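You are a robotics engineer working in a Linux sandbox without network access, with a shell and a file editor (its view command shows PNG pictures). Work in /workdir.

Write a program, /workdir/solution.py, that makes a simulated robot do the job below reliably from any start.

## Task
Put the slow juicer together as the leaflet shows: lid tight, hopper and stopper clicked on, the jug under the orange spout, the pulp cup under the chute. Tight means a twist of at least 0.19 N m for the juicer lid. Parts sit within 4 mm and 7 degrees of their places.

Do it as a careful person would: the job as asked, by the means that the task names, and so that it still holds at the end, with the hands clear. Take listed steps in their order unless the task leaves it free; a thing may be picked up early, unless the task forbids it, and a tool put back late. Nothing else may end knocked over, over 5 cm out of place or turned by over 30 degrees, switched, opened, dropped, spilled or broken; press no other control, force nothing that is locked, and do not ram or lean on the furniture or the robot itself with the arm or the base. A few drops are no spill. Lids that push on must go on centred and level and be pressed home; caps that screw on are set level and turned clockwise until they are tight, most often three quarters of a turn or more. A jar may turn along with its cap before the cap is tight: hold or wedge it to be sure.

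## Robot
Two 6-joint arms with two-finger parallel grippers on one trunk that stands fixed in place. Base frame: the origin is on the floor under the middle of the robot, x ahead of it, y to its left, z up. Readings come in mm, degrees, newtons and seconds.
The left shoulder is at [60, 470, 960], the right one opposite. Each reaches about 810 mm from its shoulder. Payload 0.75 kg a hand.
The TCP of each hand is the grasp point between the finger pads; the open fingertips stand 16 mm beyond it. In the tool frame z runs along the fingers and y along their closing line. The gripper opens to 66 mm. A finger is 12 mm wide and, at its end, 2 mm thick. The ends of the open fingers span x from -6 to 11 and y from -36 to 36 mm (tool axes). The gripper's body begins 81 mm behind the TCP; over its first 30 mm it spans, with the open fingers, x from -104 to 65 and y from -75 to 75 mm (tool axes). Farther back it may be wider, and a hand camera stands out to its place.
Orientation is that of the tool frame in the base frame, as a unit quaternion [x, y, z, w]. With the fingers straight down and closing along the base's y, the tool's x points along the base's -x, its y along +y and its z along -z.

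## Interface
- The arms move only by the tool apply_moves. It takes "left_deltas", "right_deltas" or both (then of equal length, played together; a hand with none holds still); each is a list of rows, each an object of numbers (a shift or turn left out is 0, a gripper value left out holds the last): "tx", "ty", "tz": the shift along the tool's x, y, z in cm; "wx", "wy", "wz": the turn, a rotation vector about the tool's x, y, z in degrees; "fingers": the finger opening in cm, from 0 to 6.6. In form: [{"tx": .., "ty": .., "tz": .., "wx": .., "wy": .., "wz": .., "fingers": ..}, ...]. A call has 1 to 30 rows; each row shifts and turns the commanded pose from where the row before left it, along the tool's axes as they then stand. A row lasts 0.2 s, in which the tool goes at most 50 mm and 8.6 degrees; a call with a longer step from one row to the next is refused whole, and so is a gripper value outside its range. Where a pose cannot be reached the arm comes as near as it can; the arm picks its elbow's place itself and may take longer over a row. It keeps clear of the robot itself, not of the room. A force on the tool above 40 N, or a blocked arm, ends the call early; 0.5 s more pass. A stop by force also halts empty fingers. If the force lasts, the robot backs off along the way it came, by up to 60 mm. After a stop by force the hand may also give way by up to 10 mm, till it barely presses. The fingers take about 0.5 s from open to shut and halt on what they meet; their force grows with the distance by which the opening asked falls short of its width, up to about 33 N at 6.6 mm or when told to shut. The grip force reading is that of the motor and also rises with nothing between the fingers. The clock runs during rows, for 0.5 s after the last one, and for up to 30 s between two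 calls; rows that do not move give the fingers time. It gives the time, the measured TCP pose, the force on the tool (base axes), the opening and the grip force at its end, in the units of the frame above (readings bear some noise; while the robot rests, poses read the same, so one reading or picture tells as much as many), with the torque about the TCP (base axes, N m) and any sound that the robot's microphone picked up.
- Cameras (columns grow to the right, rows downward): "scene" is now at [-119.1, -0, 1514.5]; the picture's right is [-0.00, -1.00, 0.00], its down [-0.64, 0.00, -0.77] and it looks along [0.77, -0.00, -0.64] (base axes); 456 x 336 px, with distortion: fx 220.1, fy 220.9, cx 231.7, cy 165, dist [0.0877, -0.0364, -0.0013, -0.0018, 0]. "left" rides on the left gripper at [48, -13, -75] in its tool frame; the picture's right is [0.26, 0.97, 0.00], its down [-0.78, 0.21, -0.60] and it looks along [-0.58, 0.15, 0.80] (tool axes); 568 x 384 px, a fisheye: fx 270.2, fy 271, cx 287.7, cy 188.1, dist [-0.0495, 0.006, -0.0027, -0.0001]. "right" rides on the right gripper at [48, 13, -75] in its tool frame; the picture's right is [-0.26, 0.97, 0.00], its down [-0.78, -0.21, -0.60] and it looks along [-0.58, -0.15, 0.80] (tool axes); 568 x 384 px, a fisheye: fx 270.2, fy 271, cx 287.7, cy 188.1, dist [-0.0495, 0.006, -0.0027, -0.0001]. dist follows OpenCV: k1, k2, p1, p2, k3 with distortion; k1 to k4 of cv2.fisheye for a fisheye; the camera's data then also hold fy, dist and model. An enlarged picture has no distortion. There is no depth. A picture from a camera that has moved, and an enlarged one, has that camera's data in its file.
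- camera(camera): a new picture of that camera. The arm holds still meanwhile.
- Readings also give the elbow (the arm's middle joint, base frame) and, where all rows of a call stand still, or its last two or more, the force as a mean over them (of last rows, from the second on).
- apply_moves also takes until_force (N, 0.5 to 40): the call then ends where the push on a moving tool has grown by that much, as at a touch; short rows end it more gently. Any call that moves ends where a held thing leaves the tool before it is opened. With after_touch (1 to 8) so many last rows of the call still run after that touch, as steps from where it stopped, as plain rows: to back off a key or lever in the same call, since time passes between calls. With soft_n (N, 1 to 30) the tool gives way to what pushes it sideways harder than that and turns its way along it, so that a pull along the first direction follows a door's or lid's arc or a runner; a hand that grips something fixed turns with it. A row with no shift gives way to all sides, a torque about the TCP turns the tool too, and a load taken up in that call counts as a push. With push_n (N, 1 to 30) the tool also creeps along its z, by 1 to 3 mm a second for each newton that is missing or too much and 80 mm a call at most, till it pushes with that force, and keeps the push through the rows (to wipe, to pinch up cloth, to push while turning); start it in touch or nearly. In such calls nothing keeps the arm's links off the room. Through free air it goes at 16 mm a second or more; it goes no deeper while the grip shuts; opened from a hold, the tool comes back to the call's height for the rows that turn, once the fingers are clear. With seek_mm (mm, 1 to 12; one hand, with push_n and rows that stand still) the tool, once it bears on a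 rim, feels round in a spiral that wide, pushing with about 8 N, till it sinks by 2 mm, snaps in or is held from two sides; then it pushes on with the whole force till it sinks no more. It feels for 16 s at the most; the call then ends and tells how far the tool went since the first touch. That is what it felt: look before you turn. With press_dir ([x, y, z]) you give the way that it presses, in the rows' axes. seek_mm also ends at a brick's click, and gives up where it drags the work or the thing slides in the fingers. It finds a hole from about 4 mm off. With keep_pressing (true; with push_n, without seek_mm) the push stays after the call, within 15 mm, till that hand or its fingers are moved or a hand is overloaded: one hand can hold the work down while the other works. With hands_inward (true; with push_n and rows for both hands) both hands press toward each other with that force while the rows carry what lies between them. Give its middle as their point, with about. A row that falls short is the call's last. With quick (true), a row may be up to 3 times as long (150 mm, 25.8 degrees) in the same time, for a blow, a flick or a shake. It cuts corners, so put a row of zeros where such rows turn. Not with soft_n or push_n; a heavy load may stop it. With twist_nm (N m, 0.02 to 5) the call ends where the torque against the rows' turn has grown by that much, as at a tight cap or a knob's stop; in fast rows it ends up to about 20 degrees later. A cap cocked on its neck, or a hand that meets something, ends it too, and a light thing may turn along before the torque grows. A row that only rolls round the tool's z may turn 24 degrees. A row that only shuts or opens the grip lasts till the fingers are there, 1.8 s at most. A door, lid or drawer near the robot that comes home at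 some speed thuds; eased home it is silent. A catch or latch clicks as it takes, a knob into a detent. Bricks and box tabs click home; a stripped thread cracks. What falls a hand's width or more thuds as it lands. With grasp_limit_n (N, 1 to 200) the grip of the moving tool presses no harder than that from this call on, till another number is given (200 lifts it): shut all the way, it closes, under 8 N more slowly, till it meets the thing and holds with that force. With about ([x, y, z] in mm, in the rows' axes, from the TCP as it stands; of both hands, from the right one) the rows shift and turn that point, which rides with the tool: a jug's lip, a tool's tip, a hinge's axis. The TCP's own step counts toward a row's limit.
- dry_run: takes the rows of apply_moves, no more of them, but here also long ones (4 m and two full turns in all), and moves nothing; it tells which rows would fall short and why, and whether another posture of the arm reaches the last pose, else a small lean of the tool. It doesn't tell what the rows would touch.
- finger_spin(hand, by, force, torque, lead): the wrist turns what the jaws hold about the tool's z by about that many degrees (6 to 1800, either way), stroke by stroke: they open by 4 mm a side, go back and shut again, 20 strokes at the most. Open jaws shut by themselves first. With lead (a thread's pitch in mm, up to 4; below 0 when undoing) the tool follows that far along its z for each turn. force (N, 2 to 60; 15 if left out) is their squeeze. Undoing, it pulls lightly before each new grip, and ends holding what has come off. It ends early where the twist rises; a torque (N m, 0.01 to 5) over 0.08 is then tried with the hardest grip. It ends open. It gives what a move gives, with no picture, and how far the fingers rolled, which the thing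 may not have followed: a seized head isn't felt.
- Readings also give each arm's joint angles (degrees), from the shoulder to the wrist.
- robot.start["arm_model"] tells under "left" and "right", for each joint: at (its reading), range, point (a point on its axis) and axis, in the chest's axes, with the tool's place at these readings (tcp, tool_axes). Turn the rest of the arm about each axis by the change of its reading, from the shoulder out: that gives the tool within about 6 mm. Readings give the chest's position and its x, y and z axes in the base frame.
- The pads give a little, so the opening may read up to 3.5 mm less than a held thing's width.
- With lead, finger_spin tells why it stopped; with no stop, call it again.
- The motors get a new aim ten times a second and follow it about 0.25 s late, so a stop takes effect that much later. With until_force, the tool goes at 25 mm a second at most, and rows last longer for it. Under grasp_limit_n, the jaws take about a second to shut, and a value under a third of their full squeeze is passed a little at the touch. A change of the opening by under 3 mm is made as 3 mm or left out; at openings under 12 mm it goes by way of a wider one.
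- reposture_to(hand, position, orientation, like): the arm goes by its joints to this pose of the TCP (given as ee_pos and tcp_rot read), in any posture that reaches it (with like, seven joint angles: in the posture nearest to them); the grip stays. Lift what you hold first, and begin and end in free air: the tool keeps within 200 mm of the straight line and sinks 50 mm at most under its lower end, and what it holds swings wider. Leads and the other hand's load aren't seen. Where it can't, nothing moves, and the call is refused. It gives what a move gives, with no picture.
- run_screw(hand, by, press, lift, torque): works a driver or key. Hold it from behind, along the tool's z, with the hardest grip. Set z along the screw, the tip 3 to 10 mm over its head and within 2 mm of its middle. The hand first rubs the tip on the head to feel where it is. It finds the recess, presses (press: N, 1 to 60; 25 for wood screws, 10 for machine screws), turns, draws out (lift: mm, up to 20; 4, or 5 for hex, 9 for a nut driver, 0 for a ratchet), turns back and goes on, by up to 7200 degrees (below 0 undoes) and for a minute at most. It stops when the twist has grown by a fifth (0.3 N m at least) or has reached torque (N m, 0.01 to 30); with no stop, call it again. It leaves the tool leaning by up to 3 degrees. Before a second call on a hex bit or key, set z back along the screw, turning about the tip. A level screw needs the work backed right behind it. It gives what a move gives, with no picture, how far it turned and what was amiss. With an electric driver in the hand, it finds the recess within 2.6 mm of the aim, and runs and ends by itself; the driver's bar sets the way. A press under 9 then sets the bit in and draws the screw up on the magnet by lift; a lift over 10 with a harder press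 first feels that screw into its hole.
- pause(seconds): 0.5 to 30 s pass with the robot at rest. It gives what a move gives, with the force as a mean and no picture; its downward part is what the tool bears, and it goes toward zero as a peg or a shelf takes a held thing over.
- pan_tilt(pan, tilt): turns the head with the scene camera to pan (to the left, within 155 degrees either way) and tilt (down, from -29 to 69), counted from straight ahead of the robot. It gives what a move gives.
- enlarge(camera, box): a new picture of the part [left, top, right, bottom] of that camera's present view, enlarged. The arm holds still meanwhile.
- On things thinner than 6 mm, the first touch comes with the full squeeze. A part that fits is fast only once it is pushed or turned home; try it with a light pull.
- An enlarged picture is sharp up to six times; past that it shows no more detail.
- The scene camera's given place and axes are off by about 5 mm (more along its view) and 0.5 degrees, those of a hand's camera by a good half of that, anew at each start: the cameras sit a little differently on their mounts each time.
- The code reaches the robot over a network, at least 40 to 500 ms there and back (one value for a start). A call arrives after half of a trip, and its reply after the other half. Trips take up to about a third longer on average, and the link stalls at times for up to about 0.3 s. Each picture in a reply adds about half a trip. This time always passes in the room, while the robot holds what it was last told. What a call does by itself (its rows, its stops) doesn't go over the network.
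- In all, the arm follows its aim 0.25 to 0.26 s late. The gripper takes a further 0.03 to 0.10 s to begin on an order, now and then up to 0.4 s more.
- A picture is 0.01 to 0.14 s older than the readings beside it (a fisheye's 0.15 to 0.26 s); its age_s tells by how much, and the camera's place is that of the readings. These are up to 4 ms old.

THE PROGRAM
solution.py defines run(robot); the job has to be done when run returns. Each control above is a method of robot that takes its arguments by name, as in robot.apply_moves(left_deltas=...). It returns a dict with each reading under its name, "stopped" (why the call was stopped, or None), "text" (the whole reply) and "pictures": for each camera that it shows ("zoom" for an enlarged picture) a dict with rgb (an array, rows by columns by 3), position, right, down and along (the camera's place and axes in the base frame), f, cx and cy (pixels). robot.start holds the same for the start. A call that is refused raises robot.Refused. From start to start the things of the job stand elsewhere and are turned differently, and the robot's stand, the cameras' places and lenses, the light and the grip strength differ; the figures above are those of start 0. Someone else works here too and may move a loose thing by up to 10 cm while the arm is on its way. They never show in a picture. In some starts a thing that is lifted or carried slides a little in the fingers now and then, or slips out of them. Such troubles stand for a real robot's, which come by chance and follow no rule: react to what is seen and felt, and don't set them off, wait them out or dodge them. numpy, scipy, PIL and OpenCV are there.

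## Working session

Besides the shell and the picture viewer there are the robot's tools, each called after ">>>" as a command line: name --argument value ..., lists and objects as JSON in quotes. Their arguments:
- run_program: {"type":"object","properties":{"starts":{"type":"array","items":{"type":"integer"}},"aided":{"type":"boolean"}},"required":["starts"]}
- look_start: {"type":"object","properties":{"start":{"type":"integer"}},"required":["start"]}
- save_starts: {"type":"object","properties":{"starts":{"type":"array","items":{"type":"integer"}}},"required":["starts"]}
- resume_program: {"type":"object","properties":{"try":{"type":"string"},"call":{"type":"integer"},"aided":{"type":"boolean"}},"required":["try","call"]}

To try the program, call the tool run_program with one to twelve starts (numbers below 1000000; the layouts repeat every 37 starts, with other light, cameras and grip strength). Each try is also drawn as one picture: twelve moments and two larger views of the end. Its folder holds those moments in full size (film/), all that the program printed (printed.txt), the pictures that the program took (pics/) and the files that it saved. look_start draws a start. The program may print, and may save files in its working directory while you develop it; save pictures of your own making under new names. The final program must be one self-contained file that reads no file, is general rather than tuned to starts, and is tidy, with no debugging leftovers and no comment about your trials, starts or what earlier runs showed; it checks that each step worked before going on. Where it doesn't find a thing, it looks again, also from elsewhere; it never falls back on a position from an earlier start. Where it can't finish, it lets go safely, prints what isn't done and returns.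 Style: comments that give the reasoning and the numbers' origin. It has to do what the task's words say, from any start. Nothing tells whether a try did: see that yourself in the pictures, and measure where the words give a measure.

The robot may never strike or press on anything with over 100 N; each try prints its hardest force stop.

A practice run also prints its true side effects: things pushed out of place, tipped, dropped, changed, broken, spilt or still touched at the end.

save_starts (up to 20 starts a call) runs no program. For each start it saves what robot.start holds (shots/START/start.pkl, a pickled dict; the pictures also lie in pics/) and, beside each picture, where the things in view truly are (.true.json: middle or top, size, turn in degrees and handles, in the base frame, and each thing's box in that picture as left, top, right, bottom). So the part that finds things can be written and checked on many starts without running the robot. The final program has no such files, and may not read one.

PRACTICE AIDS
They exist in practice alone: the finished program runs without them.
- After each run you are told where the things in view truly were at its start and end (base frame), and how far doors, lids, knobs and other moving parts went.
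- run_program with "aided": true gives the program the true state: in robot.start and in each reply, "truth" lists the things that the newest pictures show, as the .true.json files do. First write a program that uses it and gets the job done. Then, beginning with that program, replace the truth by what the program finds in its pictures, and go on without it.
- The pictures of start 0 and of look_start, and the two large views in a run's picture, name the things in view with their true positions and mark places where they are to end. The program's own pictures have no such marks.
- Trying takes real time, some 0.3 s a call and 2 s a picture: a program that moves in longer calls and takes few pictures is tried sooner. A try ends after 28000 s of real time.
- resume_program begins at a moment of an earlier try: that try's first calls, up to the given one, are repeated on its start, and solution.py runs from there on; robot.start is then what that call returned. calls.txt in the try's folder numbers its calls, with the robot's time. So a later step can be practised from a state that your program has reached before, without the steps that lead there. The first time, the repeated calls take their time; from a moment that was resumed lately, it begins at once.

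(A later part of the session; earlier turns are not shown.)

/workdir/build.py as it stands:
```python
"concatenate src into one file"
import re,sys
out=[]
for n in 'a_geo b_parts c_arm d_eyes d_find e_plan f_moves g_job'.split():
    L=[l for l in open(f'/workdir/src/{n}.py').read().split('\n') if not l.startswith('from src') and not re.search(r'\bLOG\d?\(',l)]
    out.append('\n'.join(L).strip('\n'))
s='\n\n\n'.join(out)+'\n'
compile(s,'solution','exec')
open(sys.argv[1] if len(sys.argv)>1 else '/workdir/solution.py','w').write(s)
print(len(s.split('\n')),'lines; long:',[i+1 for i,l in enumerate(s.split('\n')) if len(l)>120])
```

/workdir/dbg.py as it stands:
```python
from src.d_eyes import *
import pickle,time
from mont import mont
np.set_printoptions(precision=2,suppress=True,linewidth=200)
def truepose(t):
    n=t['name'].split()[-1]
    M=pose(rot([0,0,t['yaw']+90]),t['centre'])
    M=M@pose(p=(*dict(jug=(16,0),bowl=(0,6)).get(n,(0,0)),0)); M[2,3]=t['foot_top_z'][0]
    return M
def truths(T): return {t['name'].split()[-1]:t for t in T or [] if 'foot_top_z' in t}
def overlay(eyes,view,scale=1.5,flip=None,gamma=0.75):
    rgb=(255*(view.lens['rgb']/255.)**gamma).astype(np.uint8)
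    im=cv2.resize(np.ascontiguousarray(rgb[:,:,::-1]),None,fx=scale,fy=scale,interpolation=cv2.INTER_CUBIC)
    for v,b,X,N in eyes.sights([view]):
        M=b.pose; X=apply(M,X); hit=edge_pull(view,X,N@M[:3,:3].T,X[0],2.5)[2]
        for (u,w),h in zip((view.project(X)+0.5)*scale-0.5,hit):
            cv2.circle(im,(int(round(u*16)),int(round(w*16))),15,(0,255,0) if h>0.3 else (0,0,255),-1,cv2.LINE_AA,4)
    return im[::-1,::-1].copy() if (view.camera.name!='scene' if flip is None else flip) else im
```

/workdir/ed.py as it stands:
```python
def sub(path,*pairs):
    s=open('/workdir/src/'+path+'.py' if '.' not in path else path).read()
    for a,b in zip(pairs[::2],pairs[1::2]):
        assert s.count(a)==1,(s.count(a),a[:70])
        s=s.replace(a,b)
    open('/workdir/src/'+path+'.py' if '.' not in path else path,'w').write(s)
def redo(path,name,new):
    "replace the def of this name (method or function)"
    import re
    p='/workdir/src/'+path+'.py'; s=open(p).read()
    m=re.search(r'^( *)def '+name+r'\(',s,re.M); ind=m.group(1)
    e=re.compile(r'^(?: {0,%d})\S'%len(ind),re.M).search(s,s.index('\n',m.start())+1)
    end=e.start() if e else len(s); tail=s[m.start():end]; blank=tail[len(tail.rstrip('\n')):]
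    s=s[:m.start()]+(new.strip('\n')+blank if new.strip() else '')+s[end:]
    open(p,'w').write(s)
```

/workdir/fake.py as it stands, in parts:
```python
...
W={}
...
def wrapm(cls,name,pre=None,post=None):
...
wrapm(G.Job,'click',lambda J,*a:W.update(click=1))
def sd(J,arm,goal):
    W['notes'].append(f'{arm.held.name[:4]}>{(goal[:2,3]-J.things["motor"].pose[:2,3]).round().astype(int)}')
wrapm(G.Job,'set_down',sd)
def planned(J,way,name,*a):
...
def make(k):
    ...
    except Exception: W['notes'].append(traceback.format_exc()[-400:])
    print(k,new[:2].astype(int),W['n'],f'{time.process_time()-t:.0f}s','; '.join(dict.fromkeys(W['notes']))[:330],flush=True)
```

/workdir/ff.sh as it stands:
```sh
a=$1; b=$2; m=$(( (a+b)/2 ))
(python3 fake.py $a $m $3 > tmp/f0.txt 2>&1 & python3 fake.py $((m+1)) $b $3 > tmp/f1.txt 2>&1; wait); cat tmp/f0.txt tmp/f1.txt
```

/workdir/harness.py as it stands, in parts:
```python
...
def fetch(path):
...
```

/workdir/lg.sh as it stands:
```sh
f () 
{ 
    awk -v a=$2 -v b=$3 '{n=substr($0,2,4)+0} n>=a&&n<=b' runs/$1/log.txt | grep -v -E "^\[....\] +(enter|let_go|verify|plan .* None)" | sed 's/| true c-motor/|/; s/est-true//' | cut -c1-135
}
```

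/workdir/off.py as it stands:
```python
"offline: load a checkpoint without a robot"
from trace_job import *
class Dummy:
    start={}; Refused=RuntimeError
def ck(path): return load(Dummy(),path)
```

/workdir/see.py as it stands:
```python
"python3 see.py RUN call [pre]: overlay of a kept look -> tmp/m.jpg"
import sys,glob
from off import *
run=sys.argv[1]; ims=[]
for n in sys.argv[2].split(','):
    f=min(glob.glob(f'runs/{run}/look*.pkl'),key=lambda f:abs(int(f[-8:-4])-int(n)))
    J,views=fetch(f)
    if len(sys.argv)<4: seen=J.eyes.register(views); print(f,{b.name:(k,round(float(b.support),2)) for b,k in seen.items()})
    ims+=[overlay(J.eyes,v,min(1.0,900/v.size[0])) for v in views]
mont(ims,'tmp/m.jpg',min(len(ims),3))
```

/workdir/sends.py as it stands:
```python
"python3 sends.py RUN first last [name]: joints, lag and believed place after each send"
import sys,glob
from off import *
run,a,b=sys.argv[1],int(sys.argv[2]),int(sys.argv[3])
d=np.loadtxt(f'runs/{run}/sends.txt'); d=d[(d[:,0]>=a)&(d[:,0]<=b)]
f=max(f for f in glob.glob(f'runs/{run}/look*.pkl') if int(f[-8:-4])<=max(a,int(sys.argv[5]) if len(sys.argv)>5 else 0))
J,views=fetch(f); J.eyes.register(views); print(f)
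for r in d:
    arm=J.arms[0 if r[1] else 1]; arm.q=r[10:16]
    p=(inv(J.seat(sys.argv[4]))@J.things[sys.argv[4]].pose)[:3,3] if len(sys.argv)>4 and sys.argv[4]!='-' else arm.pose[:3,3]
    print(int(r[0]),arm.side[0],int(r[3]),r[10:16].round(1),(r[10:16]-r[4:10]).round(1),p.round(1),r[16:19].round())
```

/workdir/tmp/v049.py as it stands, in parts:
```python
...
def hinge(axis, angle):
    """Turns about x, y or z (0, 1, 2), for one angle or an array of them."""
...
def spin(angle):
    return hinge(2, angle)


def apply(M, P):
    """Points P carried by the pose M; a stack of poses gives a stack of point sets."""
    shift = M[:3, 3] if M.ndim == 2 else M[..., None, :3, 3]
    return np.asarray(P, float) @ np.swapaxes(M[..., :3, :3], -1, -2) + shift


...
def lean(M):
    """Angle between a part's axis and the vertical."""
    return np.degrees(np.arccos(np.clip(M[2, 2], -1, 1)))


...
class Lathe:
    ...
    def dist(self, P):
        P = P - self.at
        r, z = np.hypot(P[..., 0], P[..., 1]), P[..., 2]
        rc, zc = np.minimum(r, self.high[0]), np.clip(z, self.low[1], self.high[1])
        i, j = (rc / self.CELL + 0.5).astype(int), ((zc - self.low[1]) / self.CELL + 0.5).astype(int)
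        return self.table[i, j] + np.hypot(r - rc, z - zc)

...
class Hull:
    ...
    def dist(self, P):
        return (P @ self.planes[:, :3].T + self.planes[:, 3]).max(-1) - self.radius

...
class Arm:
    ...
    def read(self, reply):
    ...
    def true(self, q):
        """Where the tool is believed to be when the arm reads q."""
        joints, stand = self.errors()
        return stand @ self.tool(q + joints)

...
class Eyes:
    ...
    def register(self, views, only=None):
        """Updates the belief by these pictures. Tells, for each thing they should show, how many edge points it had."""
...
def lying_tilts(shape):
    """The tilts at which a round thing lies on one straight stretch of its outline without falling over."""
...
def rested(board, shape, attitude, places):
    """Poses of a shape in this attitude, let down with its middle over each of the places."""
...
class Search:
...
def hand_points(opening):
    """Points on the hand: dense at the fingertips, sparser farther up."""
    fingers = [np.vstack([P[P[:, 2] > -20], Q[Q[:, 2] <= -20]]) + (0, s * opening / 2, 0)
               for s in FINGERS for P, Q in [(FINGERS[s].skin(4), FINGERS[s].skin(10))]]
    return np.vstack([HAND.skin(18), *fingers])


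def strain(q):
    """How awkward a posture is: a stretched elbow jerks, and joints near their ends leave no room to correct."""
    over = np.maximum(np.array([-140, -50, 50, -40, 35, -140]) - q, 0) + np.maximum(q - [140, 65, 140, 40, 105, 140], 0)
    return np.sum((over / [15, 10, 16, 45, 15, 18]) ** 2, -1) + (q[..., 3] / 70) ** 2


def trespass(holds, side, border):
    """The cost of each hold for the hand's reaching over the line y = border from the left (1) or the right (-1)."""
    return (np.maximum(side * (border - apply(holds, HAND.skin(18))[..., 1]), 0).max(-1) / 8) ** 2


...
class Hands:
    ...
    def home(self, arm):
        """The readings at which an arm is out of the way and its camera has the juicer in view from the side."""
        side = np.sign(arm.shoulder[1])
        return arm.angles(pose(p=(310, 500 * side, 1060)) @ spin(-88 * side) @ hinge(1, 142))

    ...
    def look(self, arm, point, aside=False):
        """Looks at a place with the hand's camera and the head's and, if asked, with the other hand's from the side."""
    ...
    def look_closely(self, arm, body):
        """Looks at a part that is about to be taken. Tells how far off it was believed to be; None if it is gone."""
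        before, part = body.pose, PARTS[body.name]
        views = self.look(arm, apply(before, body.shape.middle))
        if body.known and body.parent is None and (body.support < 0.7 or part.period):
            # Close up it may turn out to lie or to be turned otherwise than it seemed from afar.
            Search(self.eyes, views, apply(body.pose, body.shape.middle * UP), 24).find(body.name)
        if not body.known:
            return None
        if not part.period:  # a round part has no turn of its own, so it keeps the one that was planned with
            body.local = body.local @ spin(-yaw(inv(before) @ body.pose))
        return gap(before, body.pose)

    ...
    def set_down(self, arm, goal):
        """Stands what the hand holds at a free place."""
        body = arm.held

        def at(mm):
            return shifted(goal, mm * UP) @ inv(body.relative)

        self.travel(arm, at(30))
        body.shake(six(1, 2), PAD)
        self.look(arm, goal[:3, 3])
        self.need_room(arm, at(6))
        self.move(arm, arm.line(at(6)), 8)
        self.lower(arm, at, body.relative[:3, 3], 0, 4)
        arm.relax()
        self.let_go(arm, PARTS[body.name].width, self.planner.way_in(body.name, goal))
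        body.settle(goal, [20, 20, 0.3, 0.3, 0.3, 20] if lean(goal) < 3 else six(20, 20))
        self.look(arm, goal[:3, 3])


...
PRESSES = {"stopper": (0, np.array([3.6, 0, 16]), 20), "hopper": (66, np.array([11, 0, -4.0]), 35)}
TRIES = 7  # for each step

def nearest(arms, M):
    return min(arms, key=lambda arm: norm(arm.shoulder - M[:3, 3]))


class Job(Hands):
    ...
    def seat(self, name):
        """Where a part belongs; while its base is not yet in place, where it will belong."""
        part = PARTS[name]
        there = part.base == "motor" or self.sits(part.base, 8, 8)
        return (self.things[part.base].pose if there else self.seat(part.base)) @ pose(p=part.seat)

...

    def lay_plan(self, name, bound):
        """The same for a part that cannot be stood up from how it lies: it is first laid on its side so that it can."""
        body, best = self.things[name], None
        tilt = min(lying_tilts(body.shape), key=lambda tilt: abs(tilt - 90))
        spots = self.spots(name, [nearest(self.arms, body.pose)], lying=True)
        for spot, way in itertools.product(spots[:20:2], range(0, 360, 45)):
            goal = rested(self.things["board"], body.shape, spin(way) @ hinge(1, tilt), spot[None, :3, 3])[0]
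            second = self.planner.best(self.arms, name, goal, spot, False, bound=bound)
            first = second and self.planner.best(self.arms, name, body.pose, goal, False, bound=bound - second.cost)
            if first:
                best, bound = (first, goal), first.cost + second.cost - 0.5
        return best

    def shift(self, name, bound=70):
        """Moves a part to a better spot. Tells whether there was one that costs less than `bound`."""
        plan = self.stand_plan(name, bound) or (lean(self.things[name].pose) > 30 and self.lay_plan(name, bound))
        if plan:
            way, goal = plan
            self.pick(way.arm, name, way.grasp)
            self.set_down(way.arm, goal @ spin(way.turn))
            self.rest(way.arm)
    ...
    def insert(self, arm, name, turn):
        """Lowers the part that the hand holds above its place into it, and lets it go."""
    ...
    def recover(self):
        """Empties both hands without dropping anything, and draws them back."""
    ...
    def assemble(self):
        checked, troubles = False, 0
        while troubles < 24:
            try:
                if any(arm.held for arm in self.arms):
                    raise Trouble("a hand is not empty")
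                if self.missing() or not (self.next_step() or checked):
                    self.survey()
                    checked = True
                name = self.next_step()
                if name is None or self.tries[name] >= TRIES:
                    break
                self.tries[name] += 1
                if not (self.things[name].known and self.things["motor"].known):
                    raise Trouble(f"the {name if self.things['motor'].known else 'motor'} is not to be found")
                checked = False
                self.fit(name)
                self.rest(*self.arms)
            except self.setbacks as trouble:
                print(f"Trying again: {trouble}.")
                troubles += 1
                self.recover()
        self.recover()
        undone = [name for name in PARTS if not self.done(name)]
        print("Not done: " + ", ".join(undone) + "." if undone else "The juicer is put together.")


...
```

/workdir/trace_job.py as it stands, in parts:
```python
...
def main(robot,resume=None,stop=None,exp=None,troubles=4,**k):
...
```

```bash
cd /workdir && cat > tmp/e.py <<'EOF'
from ed import *
redo('g_job','lay_plan','''
    def lay_plan(self, name, bound):
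        """The same for a part that cannot be stood up from how it lies: it is first laid on its side so that it can.

        Near the ground the hand can pitch through 90 degrees at the most. So a part that stands on its head is only
        tipped well past its balance, and topples the rest of the way.
        """
        body, board, best = self.things[name], self.things["board"], None
        tilt, on_head = min(lying_tilts(body.shape), key=lambda tilt: abs(tilt - 90)), lean(body.pose) > 150
        spots = self.spots(name, [nearest(self.arms, body.pose)], lying=True)
        for spot, way in itertools.product(spots[:20:2], range(0, 360, 45)):
            goal, laid = (rested(board, body.shape, spin(way) @ hinge(1, tilt + more), spot[None, :3, 3])[0]
                          for more in (20 * on_head, 0))
            second = self.planner.best(self.arms, name, laid, spot, False, bound=bound)
            rest = second.cost if second else 35 if on_head else np.inf
            first = rest < bound and self.planner.best(self.arms, name, body.pose, goal, False, bound=bound - rest)
            if first:
                best, bound = (first, goal), first.cost + rest - 0.5
        return best
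''')
sub('f_moves','''six(20, 20))
        self.look(arm, goal[:3, 3])''','''six(20, 20))
        self.look_closely(arm, body)''',
'''"""Looks at a part that is about to be taken. Tells how far off it was believed to be; None if it is gone."""''',
'''"""Looks at a loose part under the hand. Tells how far off it was believed to be; None if it is gone."""''')
s=open('fake.py').read()
s=s.replace("wrapm(G.Job,'set_down',sd)","""def sd2(J,o,arm,goal):
    b=W['b']
    if 95<lean(goal)<130: b.put(rested(J.things['board'],b.shape,spin(np.degrees(np.arctan2(goal[1,2],goal[0,2])))@hinge(1,min(lying_tilts(b.shape),key=lambda a:abs(a-90))),apply(goal,b.shape.middle*UP)[None])[0],six(0,0))
wrapm(G.Job,'set_down',sd,sd2)
DF_find=Search.find; Search.find=lambda *a:True""").replace("def sd(J,arm,goal):\n","def sd(J,arm,goal):\n    W['b']=arm.held\n").replace(".astype(int)}')\ndef sd2",".astype(int)}/{lean(goal):.0f}')\ndef sd2")
open('fake.py','w').write(s)
EOF
PYTHONPATH=. python3 tmp/e.py; cat > tmp/mc.py <<'EOF'
"python3 tmp/mc.py name tilt first last"
import sys; args=sys.argv[1:]; sys.argv=sys.argv[:1]; sys.path.insert(0,'/workdir')
import fake,time
from fake import *
name,tilt=args[0],float(args[1])
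for k in range(int(args[2]),int(args[3])+1):
    J,new=make(k%36); rng=np.random.default_rng(k+int(tilt)); t=time.process_time()
    for a in J.arms: a.q=J.home(a)
    order=list(PARTS)
    for n in order[:order.index(name)]:
        J.things[n].put(J.seat(n),six(0,0)); J.passed.add(n); J.fast.add(n)
    b=J.things[name]; c=apply(b.pose,b.shape.middle*UP)
    b.put(rested(J.things['board'],b.shape,spin(rng.uniform(0,360))@hinge(1,tilt),c[None])[0],six(0,0))
    ok=False
    for tr in range(3):
        try: J.fit(name); ok=True; break
        except J.setbacks as e: W['notes'].append(f'!!{e}'[:40]); J.recover()
    print(k,'ok' if ok else 'FAIL',new[:2].astype(int),(c-new)[:2].round().astype(int),f'{time.process_time()-t:.0f}s','; '.join(W['notes'])[:150],flush=True)
EOF
(python3 tmp/mc.py stopper 180 0 17 > tmp/f0.txt 2>&1 & python3 tmp/mc.py stopper 180 18 35 > tmp/f1.txt 2>&1 &) ; sleep 570; cat tmp/f0.txt tmp/f1.txt
```

```text
0 ok [421 -30] [-15 257] 64s stop>[-46 289]/110; stop>[-65  95]/0
1 ok [421 120] [-45 413] 72s stop>[-64 346]/110; stop>[ -40 -280]/0
2 ok [471 -80] [ 29 422] 45s stop>[-64 346]/110; stop>[-65  95]/0
3 ok [371  20] [189 289] 171s stop>[ 45 343]/110; stop>[-15 345]/90; stop>[160  -5]/0
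4 ok [471 -30] [ 51 233] 58s stop>[-68 330]/110; stop>[-65  95]/0
5 ok [471  70] [-46 412] 46s stop>[ 20 343]/110; stop>[ -65 -180]/0
6 ok [371 120] [ 87 386] 99s stop>[120 342]/110; stop>[ -15 -230]/0
18 ok [371  20] [ 86 301] 116s stop>[ -5 317]/110; stop>[160  -5]/0
19 ok [371 -30] [271 301] 177s stra>[128  62]/0; stop>[ 33 355]/110; stop>[-15 270]/0; !!there is no way to bring the stopper t; stop>[-65 170]/0; stopper r 10
20 ok [421 -80] [-92 390] 72s stop>[ 32 330]/110; stop>[-65 170]/0
21 ok [371  20] [ 37 427] 86s stop>[ 61 346]/110; stop>[160 -30]/0
```

```bash
cd /workdir && sleep 575; cat tmp/f0.txt tmp/f1.txt | tail -n +8 | grep -v "^\(18\|19\|20\|21\) " | cut -c1-150
```

```text
7 ok [421  70] [ 60 396] 74s stop>[ 70 267]/110; stop>[ -65 -180]/0
8 ok [421  20] [-19 407] 75s stop>[-39 346]/110; stop>[-65  95]/0
9 ok [371  20] [ 17 314] 80s stop>[ 61 321]/110; stop>[160  -5]/0
10 ok [471  70] [116 319] 50s stop>[ 54 346]/110; stop>[ -65 -180]/0
11 ok [421  20] [-41 275] 85s stop>[  4 314]/110; stop>[-65  95]/0
12 ok [371 120] [ 41 356] 81s stop>[ 95 342]/110; stop>[ -15 -205]/0
13 ok [421 -30] [157 432] 58s stop>[ 20 317]/110; stop>[-65 170]/0
14 ok [421  70] [ 50 371] 71s stop>[-14 346]/110; stop>[ -65 -255]/0
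22 ok [371  70] [264 307] 183s stra>[128 338]/0; stop>[ 20 342]/110; stop>[135 -30]/0; stopper r 10
23 ok [371  20] [102 364] 86s stop>[145 342]/110; stop>[160 -30]/0
24 ok [371  20] [ 62 388] 82s stop>[ 11 346]/110; stop>[160 -30]/0
25 ok [421  70] [-90 446] 61s stop>[ -5 342]/110; stop>[ -65 -180]/0
26 ok [421 -30] [ 70 287] 71s stop>[-46 364]/110; stop>[-65 170]/0
27 ok [371 -30] [124 421] 86s stop>[-30 317]/110; stop>[135  -5]/0
28 ok [421  70] [ 38 314] 61s stop>[ 45 342]/110; stop>[ -65 -180]/0
```

```bash
cd /workdir && sleep 200; cat tmp/f0.txt tmp/f1.txt | grep -c ok; grep -h "FAIL\|Error" tmp/f0.txt tmp/f1.txt; cat > solution.py <<'EOF'
import os, sys
os.environ['OMP_NUM_THREADS']=os.environ['OPENBLAS_NUM_THREADS']='1'
sys.path.insert(0,'/workdir')
from trace_job import *
def run(robot):
    main(robot,stop='cage',troubles=6)
EOF
```

```text
32
```

>>> run_program --starts '[30,67,99,93]' --aided true

```text
start 30: the program ran to its end; ended at 782 s after 430 calls; force stops 0; side effects: none; picture: runs/051_start30/film.png
truly, at the start (base frame, mm): juice jug middle [376.0, -368.0, 803.0], turned 14.0 degrees; froth sieve middle [403.0, -155.0, 772.0], turned 147.0 degrees; pulp cup middle [290.0, 448.0, 801.0], turned -9.0 degrees; juicer bowl middle [554.0, 19.0, 796.0], turned -90.0 degrees; wiper cage middle [554.0, 215.0, 788.0], turned -90.0 degrees; juicer strainer middle [573.0, 436.0, 788.0], turned 76.0 degrees; juicer auger middle [441.0, 274.0, 794.0], turned 95.0 degrees; juicer pusher middle [306.0, 324.0, 807.0], turned -119.0 degrees; spout stopper middle [425.0, 467.0, 759.0], turned -147.0 degrees; juicer lid middle [554.0, -195.0, 794.0], turned -90.0 degrees; juicer hopper middle [512.0, -396.0, 778.0],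 turned -142.0 degrees; juicer motor middle [371.0, 20.0, 838.0], turned -90.0 degrees; long bamboo board middle [456.0, 20.0, 751.0], turned -90.0 degrees
truly, at the end (base frame, mm): juice jug middle [355.0, -93.0, 803.0], turned -89.0 degrees; froth sieve middle [371.0, -92.0, 844.0], turned 150.0 degrees; pulp cup middle [372.0, 130.0, 807.0], turned -69.0 degrees; juicer bowl middle [370.0, 14.0, 921.0], turned -93.0 degrees; wiper cage middle [554.0, 215.0, 788.0], turned -90.0 degrees; juicer strainer middle [573.0, 436.0, 788.0], turned 76.0 degrees; juicer auger middle [441.0, 274.0, 794.0], turned 95.0 degrees; juicer pusher middle [306.0, 324.0, 807.0], turned -119.0 degrees; spout stopper middle [366.0, -85.0, 906.0], turned -146.0 degrees; juicer lid middle [554.0, -195.0, 794.0], turned -90.0 degrees; juicer hopper middle [512.0, -396.0, 778.0], turned -142.0 degrees
Trying again: the stopper is not where it was.

start 67: the program ran to its end; ended at 959 s after 509 calls; force stops 0; side effects: none; picture: runs/051_start67/film.png
truly, at the start (base frame, mm): juice jug middle [376.0, -368.0, 803.0], turned 14.0 degrees; froth sieve middle [403.0, -155.0, 772.0], turned 147.0 degrees; pulp cup middle [290.0, 448.0, 801.0], turned -9.0 degrees; juicer bowl middle [554.0, 19.0, 796.0], turned -90.0 degrees; wiper cage middle [554.0, 215.0, 788.0], turned -90.0 degrees; juicer strainer middle [573.0, 436.0, 788.0], turned 76.0 degrees; juicer auger middle [441.0, 274.0, 794.0], turned 95.0 degrees; juicer pusher middle [306.0, 324.0, 807.0], turned -119.0 degrees; spout stopper middle [425.0, 467.0, 759.0], turned -147.0 degrees; juicer lid middle [554.0, -195.0, 794.0], turned -90.0 degrees; juicer hopper middle [512.0, -396.0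, 778.0], turned -142.0 degrees; juicer motor middle [371.0, 20.0, 838.0], turned -90.0 degrees; long bamboo board middle [456.0, 20.0, 751.0], turned -90.0 degrees
truly, at the end (base frame, mm): juice jug middle [353.0, -92.0, 803.0], turned -90.0 degrees; froth sieve middle [370.0, -92.0, 844.0], turned 89.0 degrees; pulp cup middle [373.0, 130.0, 807.0], turned -69.0 degrees; juicer bowl middle [370.0, 15.0, 921.0], turned -92.0 degrees; wiper cage middle [554.0, 215.0, 788.0], turned -90.0 degrees; juicer strainer middle [573.0, 437.0, 788.0], turned 76.0 degrees; juicer auger middle [441.0, 274.0, 794.0], turned 95.0 degrees; juicer pusher middle [306.0, 324.0, 807.0], turned -119.0 degrees; spout stopper middle [367.0, -84.0, 906.0], turned -141.0 degrees; juicer lid middle [554.0, -195.0, 794.0], turned -90.0 degrees; juicer hopper middle [511.0, -396.0, 778.0], turned -142.0 degrees
Trying again: the sieve is not where it was.
Trying again: the stopper is not where it was.

start 99: the program ran to its end; ended at 702 s after 399 calls; force stops 0; side effects: none; picture: runs/051_start99/film.png
truly, at the start (base frame, mm): juice jug middle [448.0, -373.0, 796.0], turned -87.0 degrees; froth sieve middle [378.0, -124.0, 772.0], turned 59.0 degrees; pulp cup middle [412.0, 452.0, 807.0], turned 176.0 degrees; juicer bowl middle [604.0, 69.0, 796.0], turned -90.0 degrees; wiper cage middle [604.0, 265.0, 788.0], turned -90.0 degrees; juicer strainer middle [586.0, 440.0, 791.0], turned -65.0 degrees; juicer auger middle [476.0, 292.0, 794.0], turned -90.0 degrees; juicer pusher middle [350.0, 332.0, 807.0], turned -104.0 degrees; spout stopper middle [331.0, 516.0, 759.0], turned 127.0 degrees; juicer lid middle [604.0, -145.0, 794.0],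 turned -90.0 degrees; juicer hopper middle [635.0, -277.0, 782.0], turned -85.0 degrees; juicer motor middle [421.0, 70.0, 838.0], turned -90.0 degrees; long bamboo board middle [506.0, 70.0, 751.0], turned -90.0 degrees
truly, at the end (base frame, mm): juice jug middle [405.0, -43.0, 803.0], turned -90.0 degrees; froth sieve middle [421.0, -42.0, 844.0], turned 61.0 degrees; pulp cup middle [421.0, 179.0, 807.0], turned 133.0 degrees; juicer bowl middle [421.0, 64.0, 921.0], turned -92.0 degrees; wiper cage middle [604.0, 265.0, 788.0], turned -90.0 degrees; juicer strainer middle [586.0, 440.0, 791.0], turned -65.0 degrees; juicer auger middle [476.0, 292.0, 794.0], turned -90.0 degrees; juicer pusher middle [350.0, 332.0, 807.0], turned -104.0 degrees; spout stopper middle [417.0, -34.0, 906.0], turned 143.0 degrees; juicer lid middle [604.0, -145.0, 794.0], turned -90.0 degrees; juicer hopper middle [635.0, -277.0, 782.0], turned -85.0 degrees

start 93: the program ran to its end; ended at 1035 s after 486 calls; force stops 1, the hardest at 40 N; side effects: none; picture: runs/051_start93/film.png
truly, at the start (base frame, mm): juice jug middle [348.0, -361.0, 803.0], turned 0.0 degrees; froth sieve middle [418.0, -229.0, 772.0], turned -121.0 degrees; pulp cup middle [403.0, 403.0, 801.0], turned -106.0 degrees; juicer bowl middle [554.0, -31.0, 796.0], turned -90.0 degrees; wiper cage middle [554.0, 165.0, 788.0], turned -90.0 degrees; juicer strainer middle [535.0, 301.0, 791.0], turned 95.0 degrees; juicer auger middle [426.0, 192.0, 794.0], turned -90.0 degrees; juicer pusher middle [311.0, 212.0, 807.0], turned 124.0 degrees; spout stopper middle [643.0, 271.0, 756.0], turned -153.0 degrees; juicer lid middle [554.0, -245.0, 794.0], turned -90.0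 degrees; juicer hopper middle [529.0, -459.0, 776.0], turned 82.0 degrees; juicer motor middle [371.0, -30.0, 838.0], turned -90.0 degrees; long bamboo board middle [456.0, -30.0, 751.0], turned -90.0 degrees
truly, at the end (base frame, mm): juice jug middle [355.0, -143.0, 803.0], turned -90.0 degrees; froth sieve middle [371.0, -144.0, 844.0], turned -106.0 degrees; pulp cup middle [371.0, 80.0, 807.0], turned -151.0 degrees; juicer bowl middle [370.0, -35.0, 921.0], turned -92.0 degrees; wiper cage middle [528.0, 234.0, 788.0], turned -86.0 degrees; juicer strainer middle [498.0, 32.0, 791.0], turned 65.0 degrees; juicer auger middle [426.0, 192.0, 794.0], turned -90.0 degrees; juicer pusher middle [311.0, 212.0, 807.0], turned 124.0 degrees; spout stopper middle [367.0, -134.0, 906.0], turned 174.0 degrees; juicer lid middle [554.0, -245.0, 794.0], turned -90.0 degrees; juicer hopper middle [528.0, -459.0, 776.0], turned 83.0 degrees
Trying again: the stopper is not where it was.
Trying again: the left arm was stopped: stopped in row 6 (left hand): the force on the tool passed its limit a
Trying again: there is no room for the fingers at the stopper.
```

```bash
cd /workdir && . ./lg.sh; awk '/FIT stopper/{c++} c>=1' runs/051_start93/log.txt | sed 's/est-true//; s/bias.*//' | grep -v "let_go\|enter\|PRINT\|q-aim\|renew" | cut -c1-135 | head -48; echo;  awk '/FIT stopper/{c++} c>=1' runs/051_start30/log.txt | sed 's/est-true//; s/bias.*//' | grep -v "let_go\|enter\|PRINT" | cut -c1-135 | sed -n 8,22p
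```

```text
[ 244] == FIT stopper 
[ 244]   plan stopper None
[ 244] shift stopper 
[ 244]  pick left stopper [ 0.  0. 31.] 
[ 248]      look stopper stopper:  [-5.1 -0.9  2.5] lean 0.1/63 yaw 0.0/-63 foot 744.5/738.0 sup 0.50
[ 248]      refind stopper True
[ 248]    !! Trouble('the stopper is not where it was')
[ 248] recover 
[ 253] == FIT stopper 
[ 253]   plan stopper None
[ 253] shift stopper 
[ 253]  pick left stopper [-9.  0. 26.] 
[ 257]      look stopper stopper:  [-2.8  1.   0.2] lean 66.4/63 yaw 1.0/-63 foot 750.6/738.0 sup 0.90
[ 258]       >> apply_moves stopped in row 6 (left hand): the force on the tool passed its limit at 40  []
[ 258]    !! Trouble('the left arm was stopped: stopped in row 6 (left hand): the force on the tool passed its limit at 40 N (the readi
[ 258] recover 
[ 264] == FIT stopper 
[ 264]   plan stopper None
[ 264] shift stopper 
[ 264] shift strainer 
[ 264]  pick left strainer [-2. 50. 76.] 
[ 268]      look strainer strainer:  [-2.   1.3  0. ] lean 0.2/0 yaw -0.0/-175 foot 757.0/757.0 sup 0.89
[ 271]      look strainer strainer:  [-2.1  1.3  0.1] lean 0.2/0 yaw 0.0/-175 foot 757.1/757.0 sup 0.88
[ 273]     held gap 9.6 grip 33.8 F [ 0.3 -0.6 -0.2] q [-15.3  35.7  93.1   6.   29.7 -22.1]
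[ 276]     look strainer strainer:  [-1.9  1.7  0.7] lean 3.1/3 yaw -0.5/-176 foot 790.7/786.0 sup 0.93
[ 276]  set_down left [496.  33. 757.] 
[ 279]     look strainer strainer:  [-2.2  0.7  0.5] lean 0.5/0 yaw -30.2/155 foot 789.5/789.0 sup 0.93
[ 282]     lowered to 0.5 of 0 F [ 3.5 -2.1  6.3]
[ 287]     look strainer strainer:  [-2.4  0.7 -0.1] lean 0.0/0 yaw -30.0/155 foot 756.9/757.0 sup 0.95
[ 288]     MOVED cage [-26.  69.   0.] tilt 0 0
[ 289]   plan stopper None
[ 289] shift stopper 
[ 289]  pick left stopper [-10.   0.  23.] 
[ 293]       GONE [('cage', 0.06)]
[ 294]       refind cage True
[ 294]      look stopper stopper:  [-2.8  1.   0.4] lean 65.9/63 yaw 1.1/-63 foot 750.7/738.0 sup 0.68
[ 294]      refind stopper True
[ 297]      look stopper stopper:  [-2.3  1.2  0.1] lean 63.5/63 yaw 0.2/-63 foot 749.8/738.0 sup 0.88
[ 297]    !! Trouble('there is no room for the fingers at the stopper')
[ 297] recover 
[ 302] == FIT stopper 
[ 302]   plan stopper None
[ 302] shift stopper 
[ 302]  pick left stopper [-10.   0.  21.] 
[ 306]      look stopper stopper:  [-2.1  1.  -0.2] lean 64.7/63 yaw 0.6/-63 foot 749.8/738.0 sup 0.85
[ 309]      look stopper stopper:  [-2.1  1.1 -0.3] lean 64.4/63 yaw 0.6/-63 foot 749.7/738.0 sup 0.81
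[ 312]     held gap 21.6 grip 33.3 F [-4.3  1.7 -0.4] q [-19.   66.9  46.6   1.6  48.8 155.9]
[ 315]     look stopper stopper:  [-1.5  1.2 -1. ] lean 64.5/64 yaw -0.1/-61 foot 790.0/778.0 sup 0.82

[ 266] recover 
[ 271] == FIT stopper 
[ 271]   plan stopper None
[ 271] shift stopper 
[ 271]  pick left stopper [-4. -4.  8.] 
[ 276]      look stopper stopper:  [ 3.1 -2.3  1.2] lean 178.5/180 yaw -61.4/-57 foot 774.2/745.0 sup 0.86
[ 279]      look stopper stopper:  [ 3.1 -2.2  1.1] lean 178.1/180 yaw -58.4/-57 foot 774.1/745.0 sup 0.87
[ 281]     held gap 21.6 grip 31.6 F [ 2.5 -1.4  0.1] q [ -21.8   48.2   98.8   47.    61.4 -145.7]
[ 284]     look stopper stopper:  [ 2.8 -1.7  1.7] lean 178.7/177 yaw 121.9/-56 foot 813.7/784.0 sup 0.80
[ 284]  set_down left [428. 362. 777.] 
[ 288]     look stopper stopper:  [ 3.  -2.2  0. ] lean 110.6/111 yaw 90.4/149 foot 807.9/782.0 sup 0.85
[ 291]     lowered to 1.1 of 0 F [-3.5  1.1  8. ]
[ 296]     look stopper stopper:  [ 1.1 -1.7  3.4] lean 108.7/90 yaw 89.4/136 foot 776.9/752.0 sup 0.63
[ 296]     refind stopper True
[ 298]   plan stopper None
```

```bash
cd /workdir && ./py sends.py 051_start93 254 260 - 257 | cut -c1-200; cat > tmp/t.py <<'EOF'
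from off import *
J,v=fetch('runs/051_start93/look0257.pkl'); J.eyes.register(v)
d=np.loadtxt('runs/051_start93/sends.txt'); arm=J.arms[0]
for r in d[(d[:,0]>=255)&(d[:,0]<=258)]:
    q=r[10:16]; pts=hand_points(48); W=apply(arm.true(q),pts)
    out=[]
    for n,b in J.things.items():
        if b.known and n not in('board',):
            dd=b.shape.dist(apply(inv(b.pose),W))
            if dd.min()<25: out.append((n,round(dd.min(),1),pts[dd.argmin()].round().tolist()))
    print(int(r[0]),'pitch',round(180-lean(arm.true(q))),out)
EOF
./py tmp/t.py; ./py see.py 051_start93 257 >/dev/null
```

```text
runs/051_start93/look0257.pkl
254 l 3 [ 31.9  -1.6 100.2 -32.6 100.1 119.7] [-0.1  0.6  0.2  0.2 -0.2  0. ] [ 302.6  497.9 1060. ] [ 0.  2. -0.]
255 l 28 [-17.8  73.3  21.4  -3.1  76.3 -19.2] [ 0.   1.9 -0.3 -0.1  0.5  0. ] [646.9 272.7 822.8] [-20.   6.  -2.]
258 l 8 [-17.3  77.2  16.1  -4.3  77.6 -19.6] [0. 0. 0. 0. 0. 0.] [653.5 271.7 810.5] [ 9. -3.  2.]
259 l 1 [-17.3  77.4  17.5  -4.3  76.8 -19.6] [ 0.   1.4  1.5  0.  -0.6  0. ] [650.4 272.7 800.9] [ 9. -3. -4.]
260 l 4 [-17.3  77.1  18.2  -4.3  76.  -19.6] [ 0.   1.1  2.2  0.  -1.4  0. ] [650.7 272.7 799.7] [29. -9. -4.]
255 pitch 6 []
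258 pitch 6 []
```

View /workdir/tmp/m.jpg

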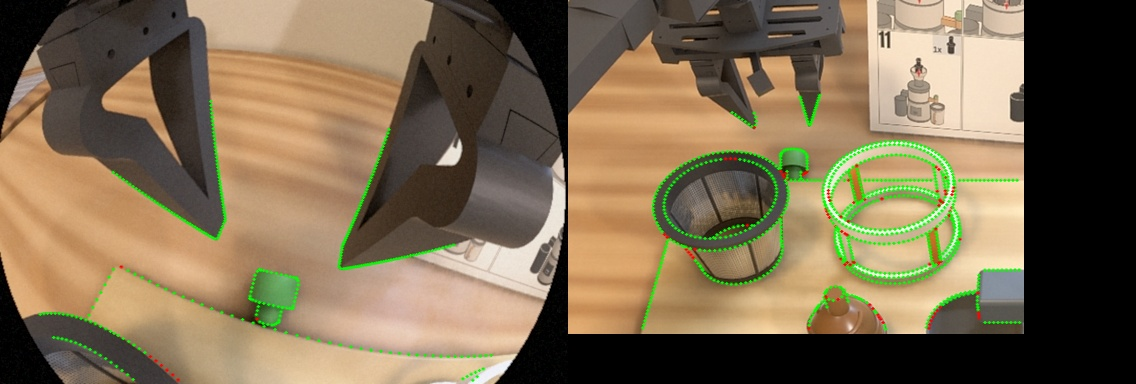

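```bash
cd /workdir && cat > tmp/e.py <<'EOF'
from ed import *
redo('e_plan','strain','''
def strain(q):
    """How awkward a posture is. Joints near their ends leave no room to correct.

    A stretched elbow jerks, and near straight its friction reads as a force that stops the arm in free air.
    """
    over = np.maximum(np.array([-140, -50, 50, -40, 35, -140]) - q, 0) + np.maximum(q - [140, 65, 140, 40, 105, 140], 0)
    straight = np.maximum(27 - q[..., 2], 0)
    return np.sum((over / [15, 10, 16, 45, 15, 18]) ** 2, -1) + (q[..., 3] / 70) ** 2 + (straight / 3) ** 2
''')
sub('g_job','TRIES = 7','TRIES = 9','troubles < 24','troubles < 30')
EOF
PYTHONPATH=. python3 tmp/e.py; pkill -f mc.py; time bash ff.sh 0 35 | cut -c1-110 | grep -v "^[0-9]* \[[0-9 -]*\] [0-9]* [0-9]*s \(siev>[^;]*; \)\?\(stop>[^;]*\)\?$"
```

```text
Still running in the background as job /tmp/bash_jobs.1000/65f6596d502a (pid 14907).
```

```bash
cd /workdir && cat /tmp/bash_jobs.1000/65f6596d502a/stdout; python3 build.py && cp solution.py tmp/v052.py && rm -rf tmp/src_052 && cp -r src tmp/src_052
```

```text
1 [421 120] 247 12s siev>[ -35 -225]/0; stop>[ -65 -180]/0; hopper r 9
2 [471 -80] 254 76s siev>[ -10 -250]/0; stop>[-65 345]/90; stop>[-65  95]/0
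3 [371  20] 239 33s stop>[160  20]/0; stopper r 9
8 [421  20] 236 27s stop>[-65 120]/0; stopper r 8
22 [371  70] 246 85s stop>[110  70]/0; stop>[160 -30]/0
25 [421  70] 245 95s stop>[ -5 342]/110; stop>[ -65 -180]/0
27 [371 -30] 244 20s siev>[ -10 -250]/0; stop>[-65 170]/0; stopper r 9
30 [371  20] 255 100s siev>[ -35 -250]/0; stop>[ 54 346]/110; stop>[160  -5]/0
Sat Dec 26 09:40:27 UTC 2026
2227 lines; long: []
```

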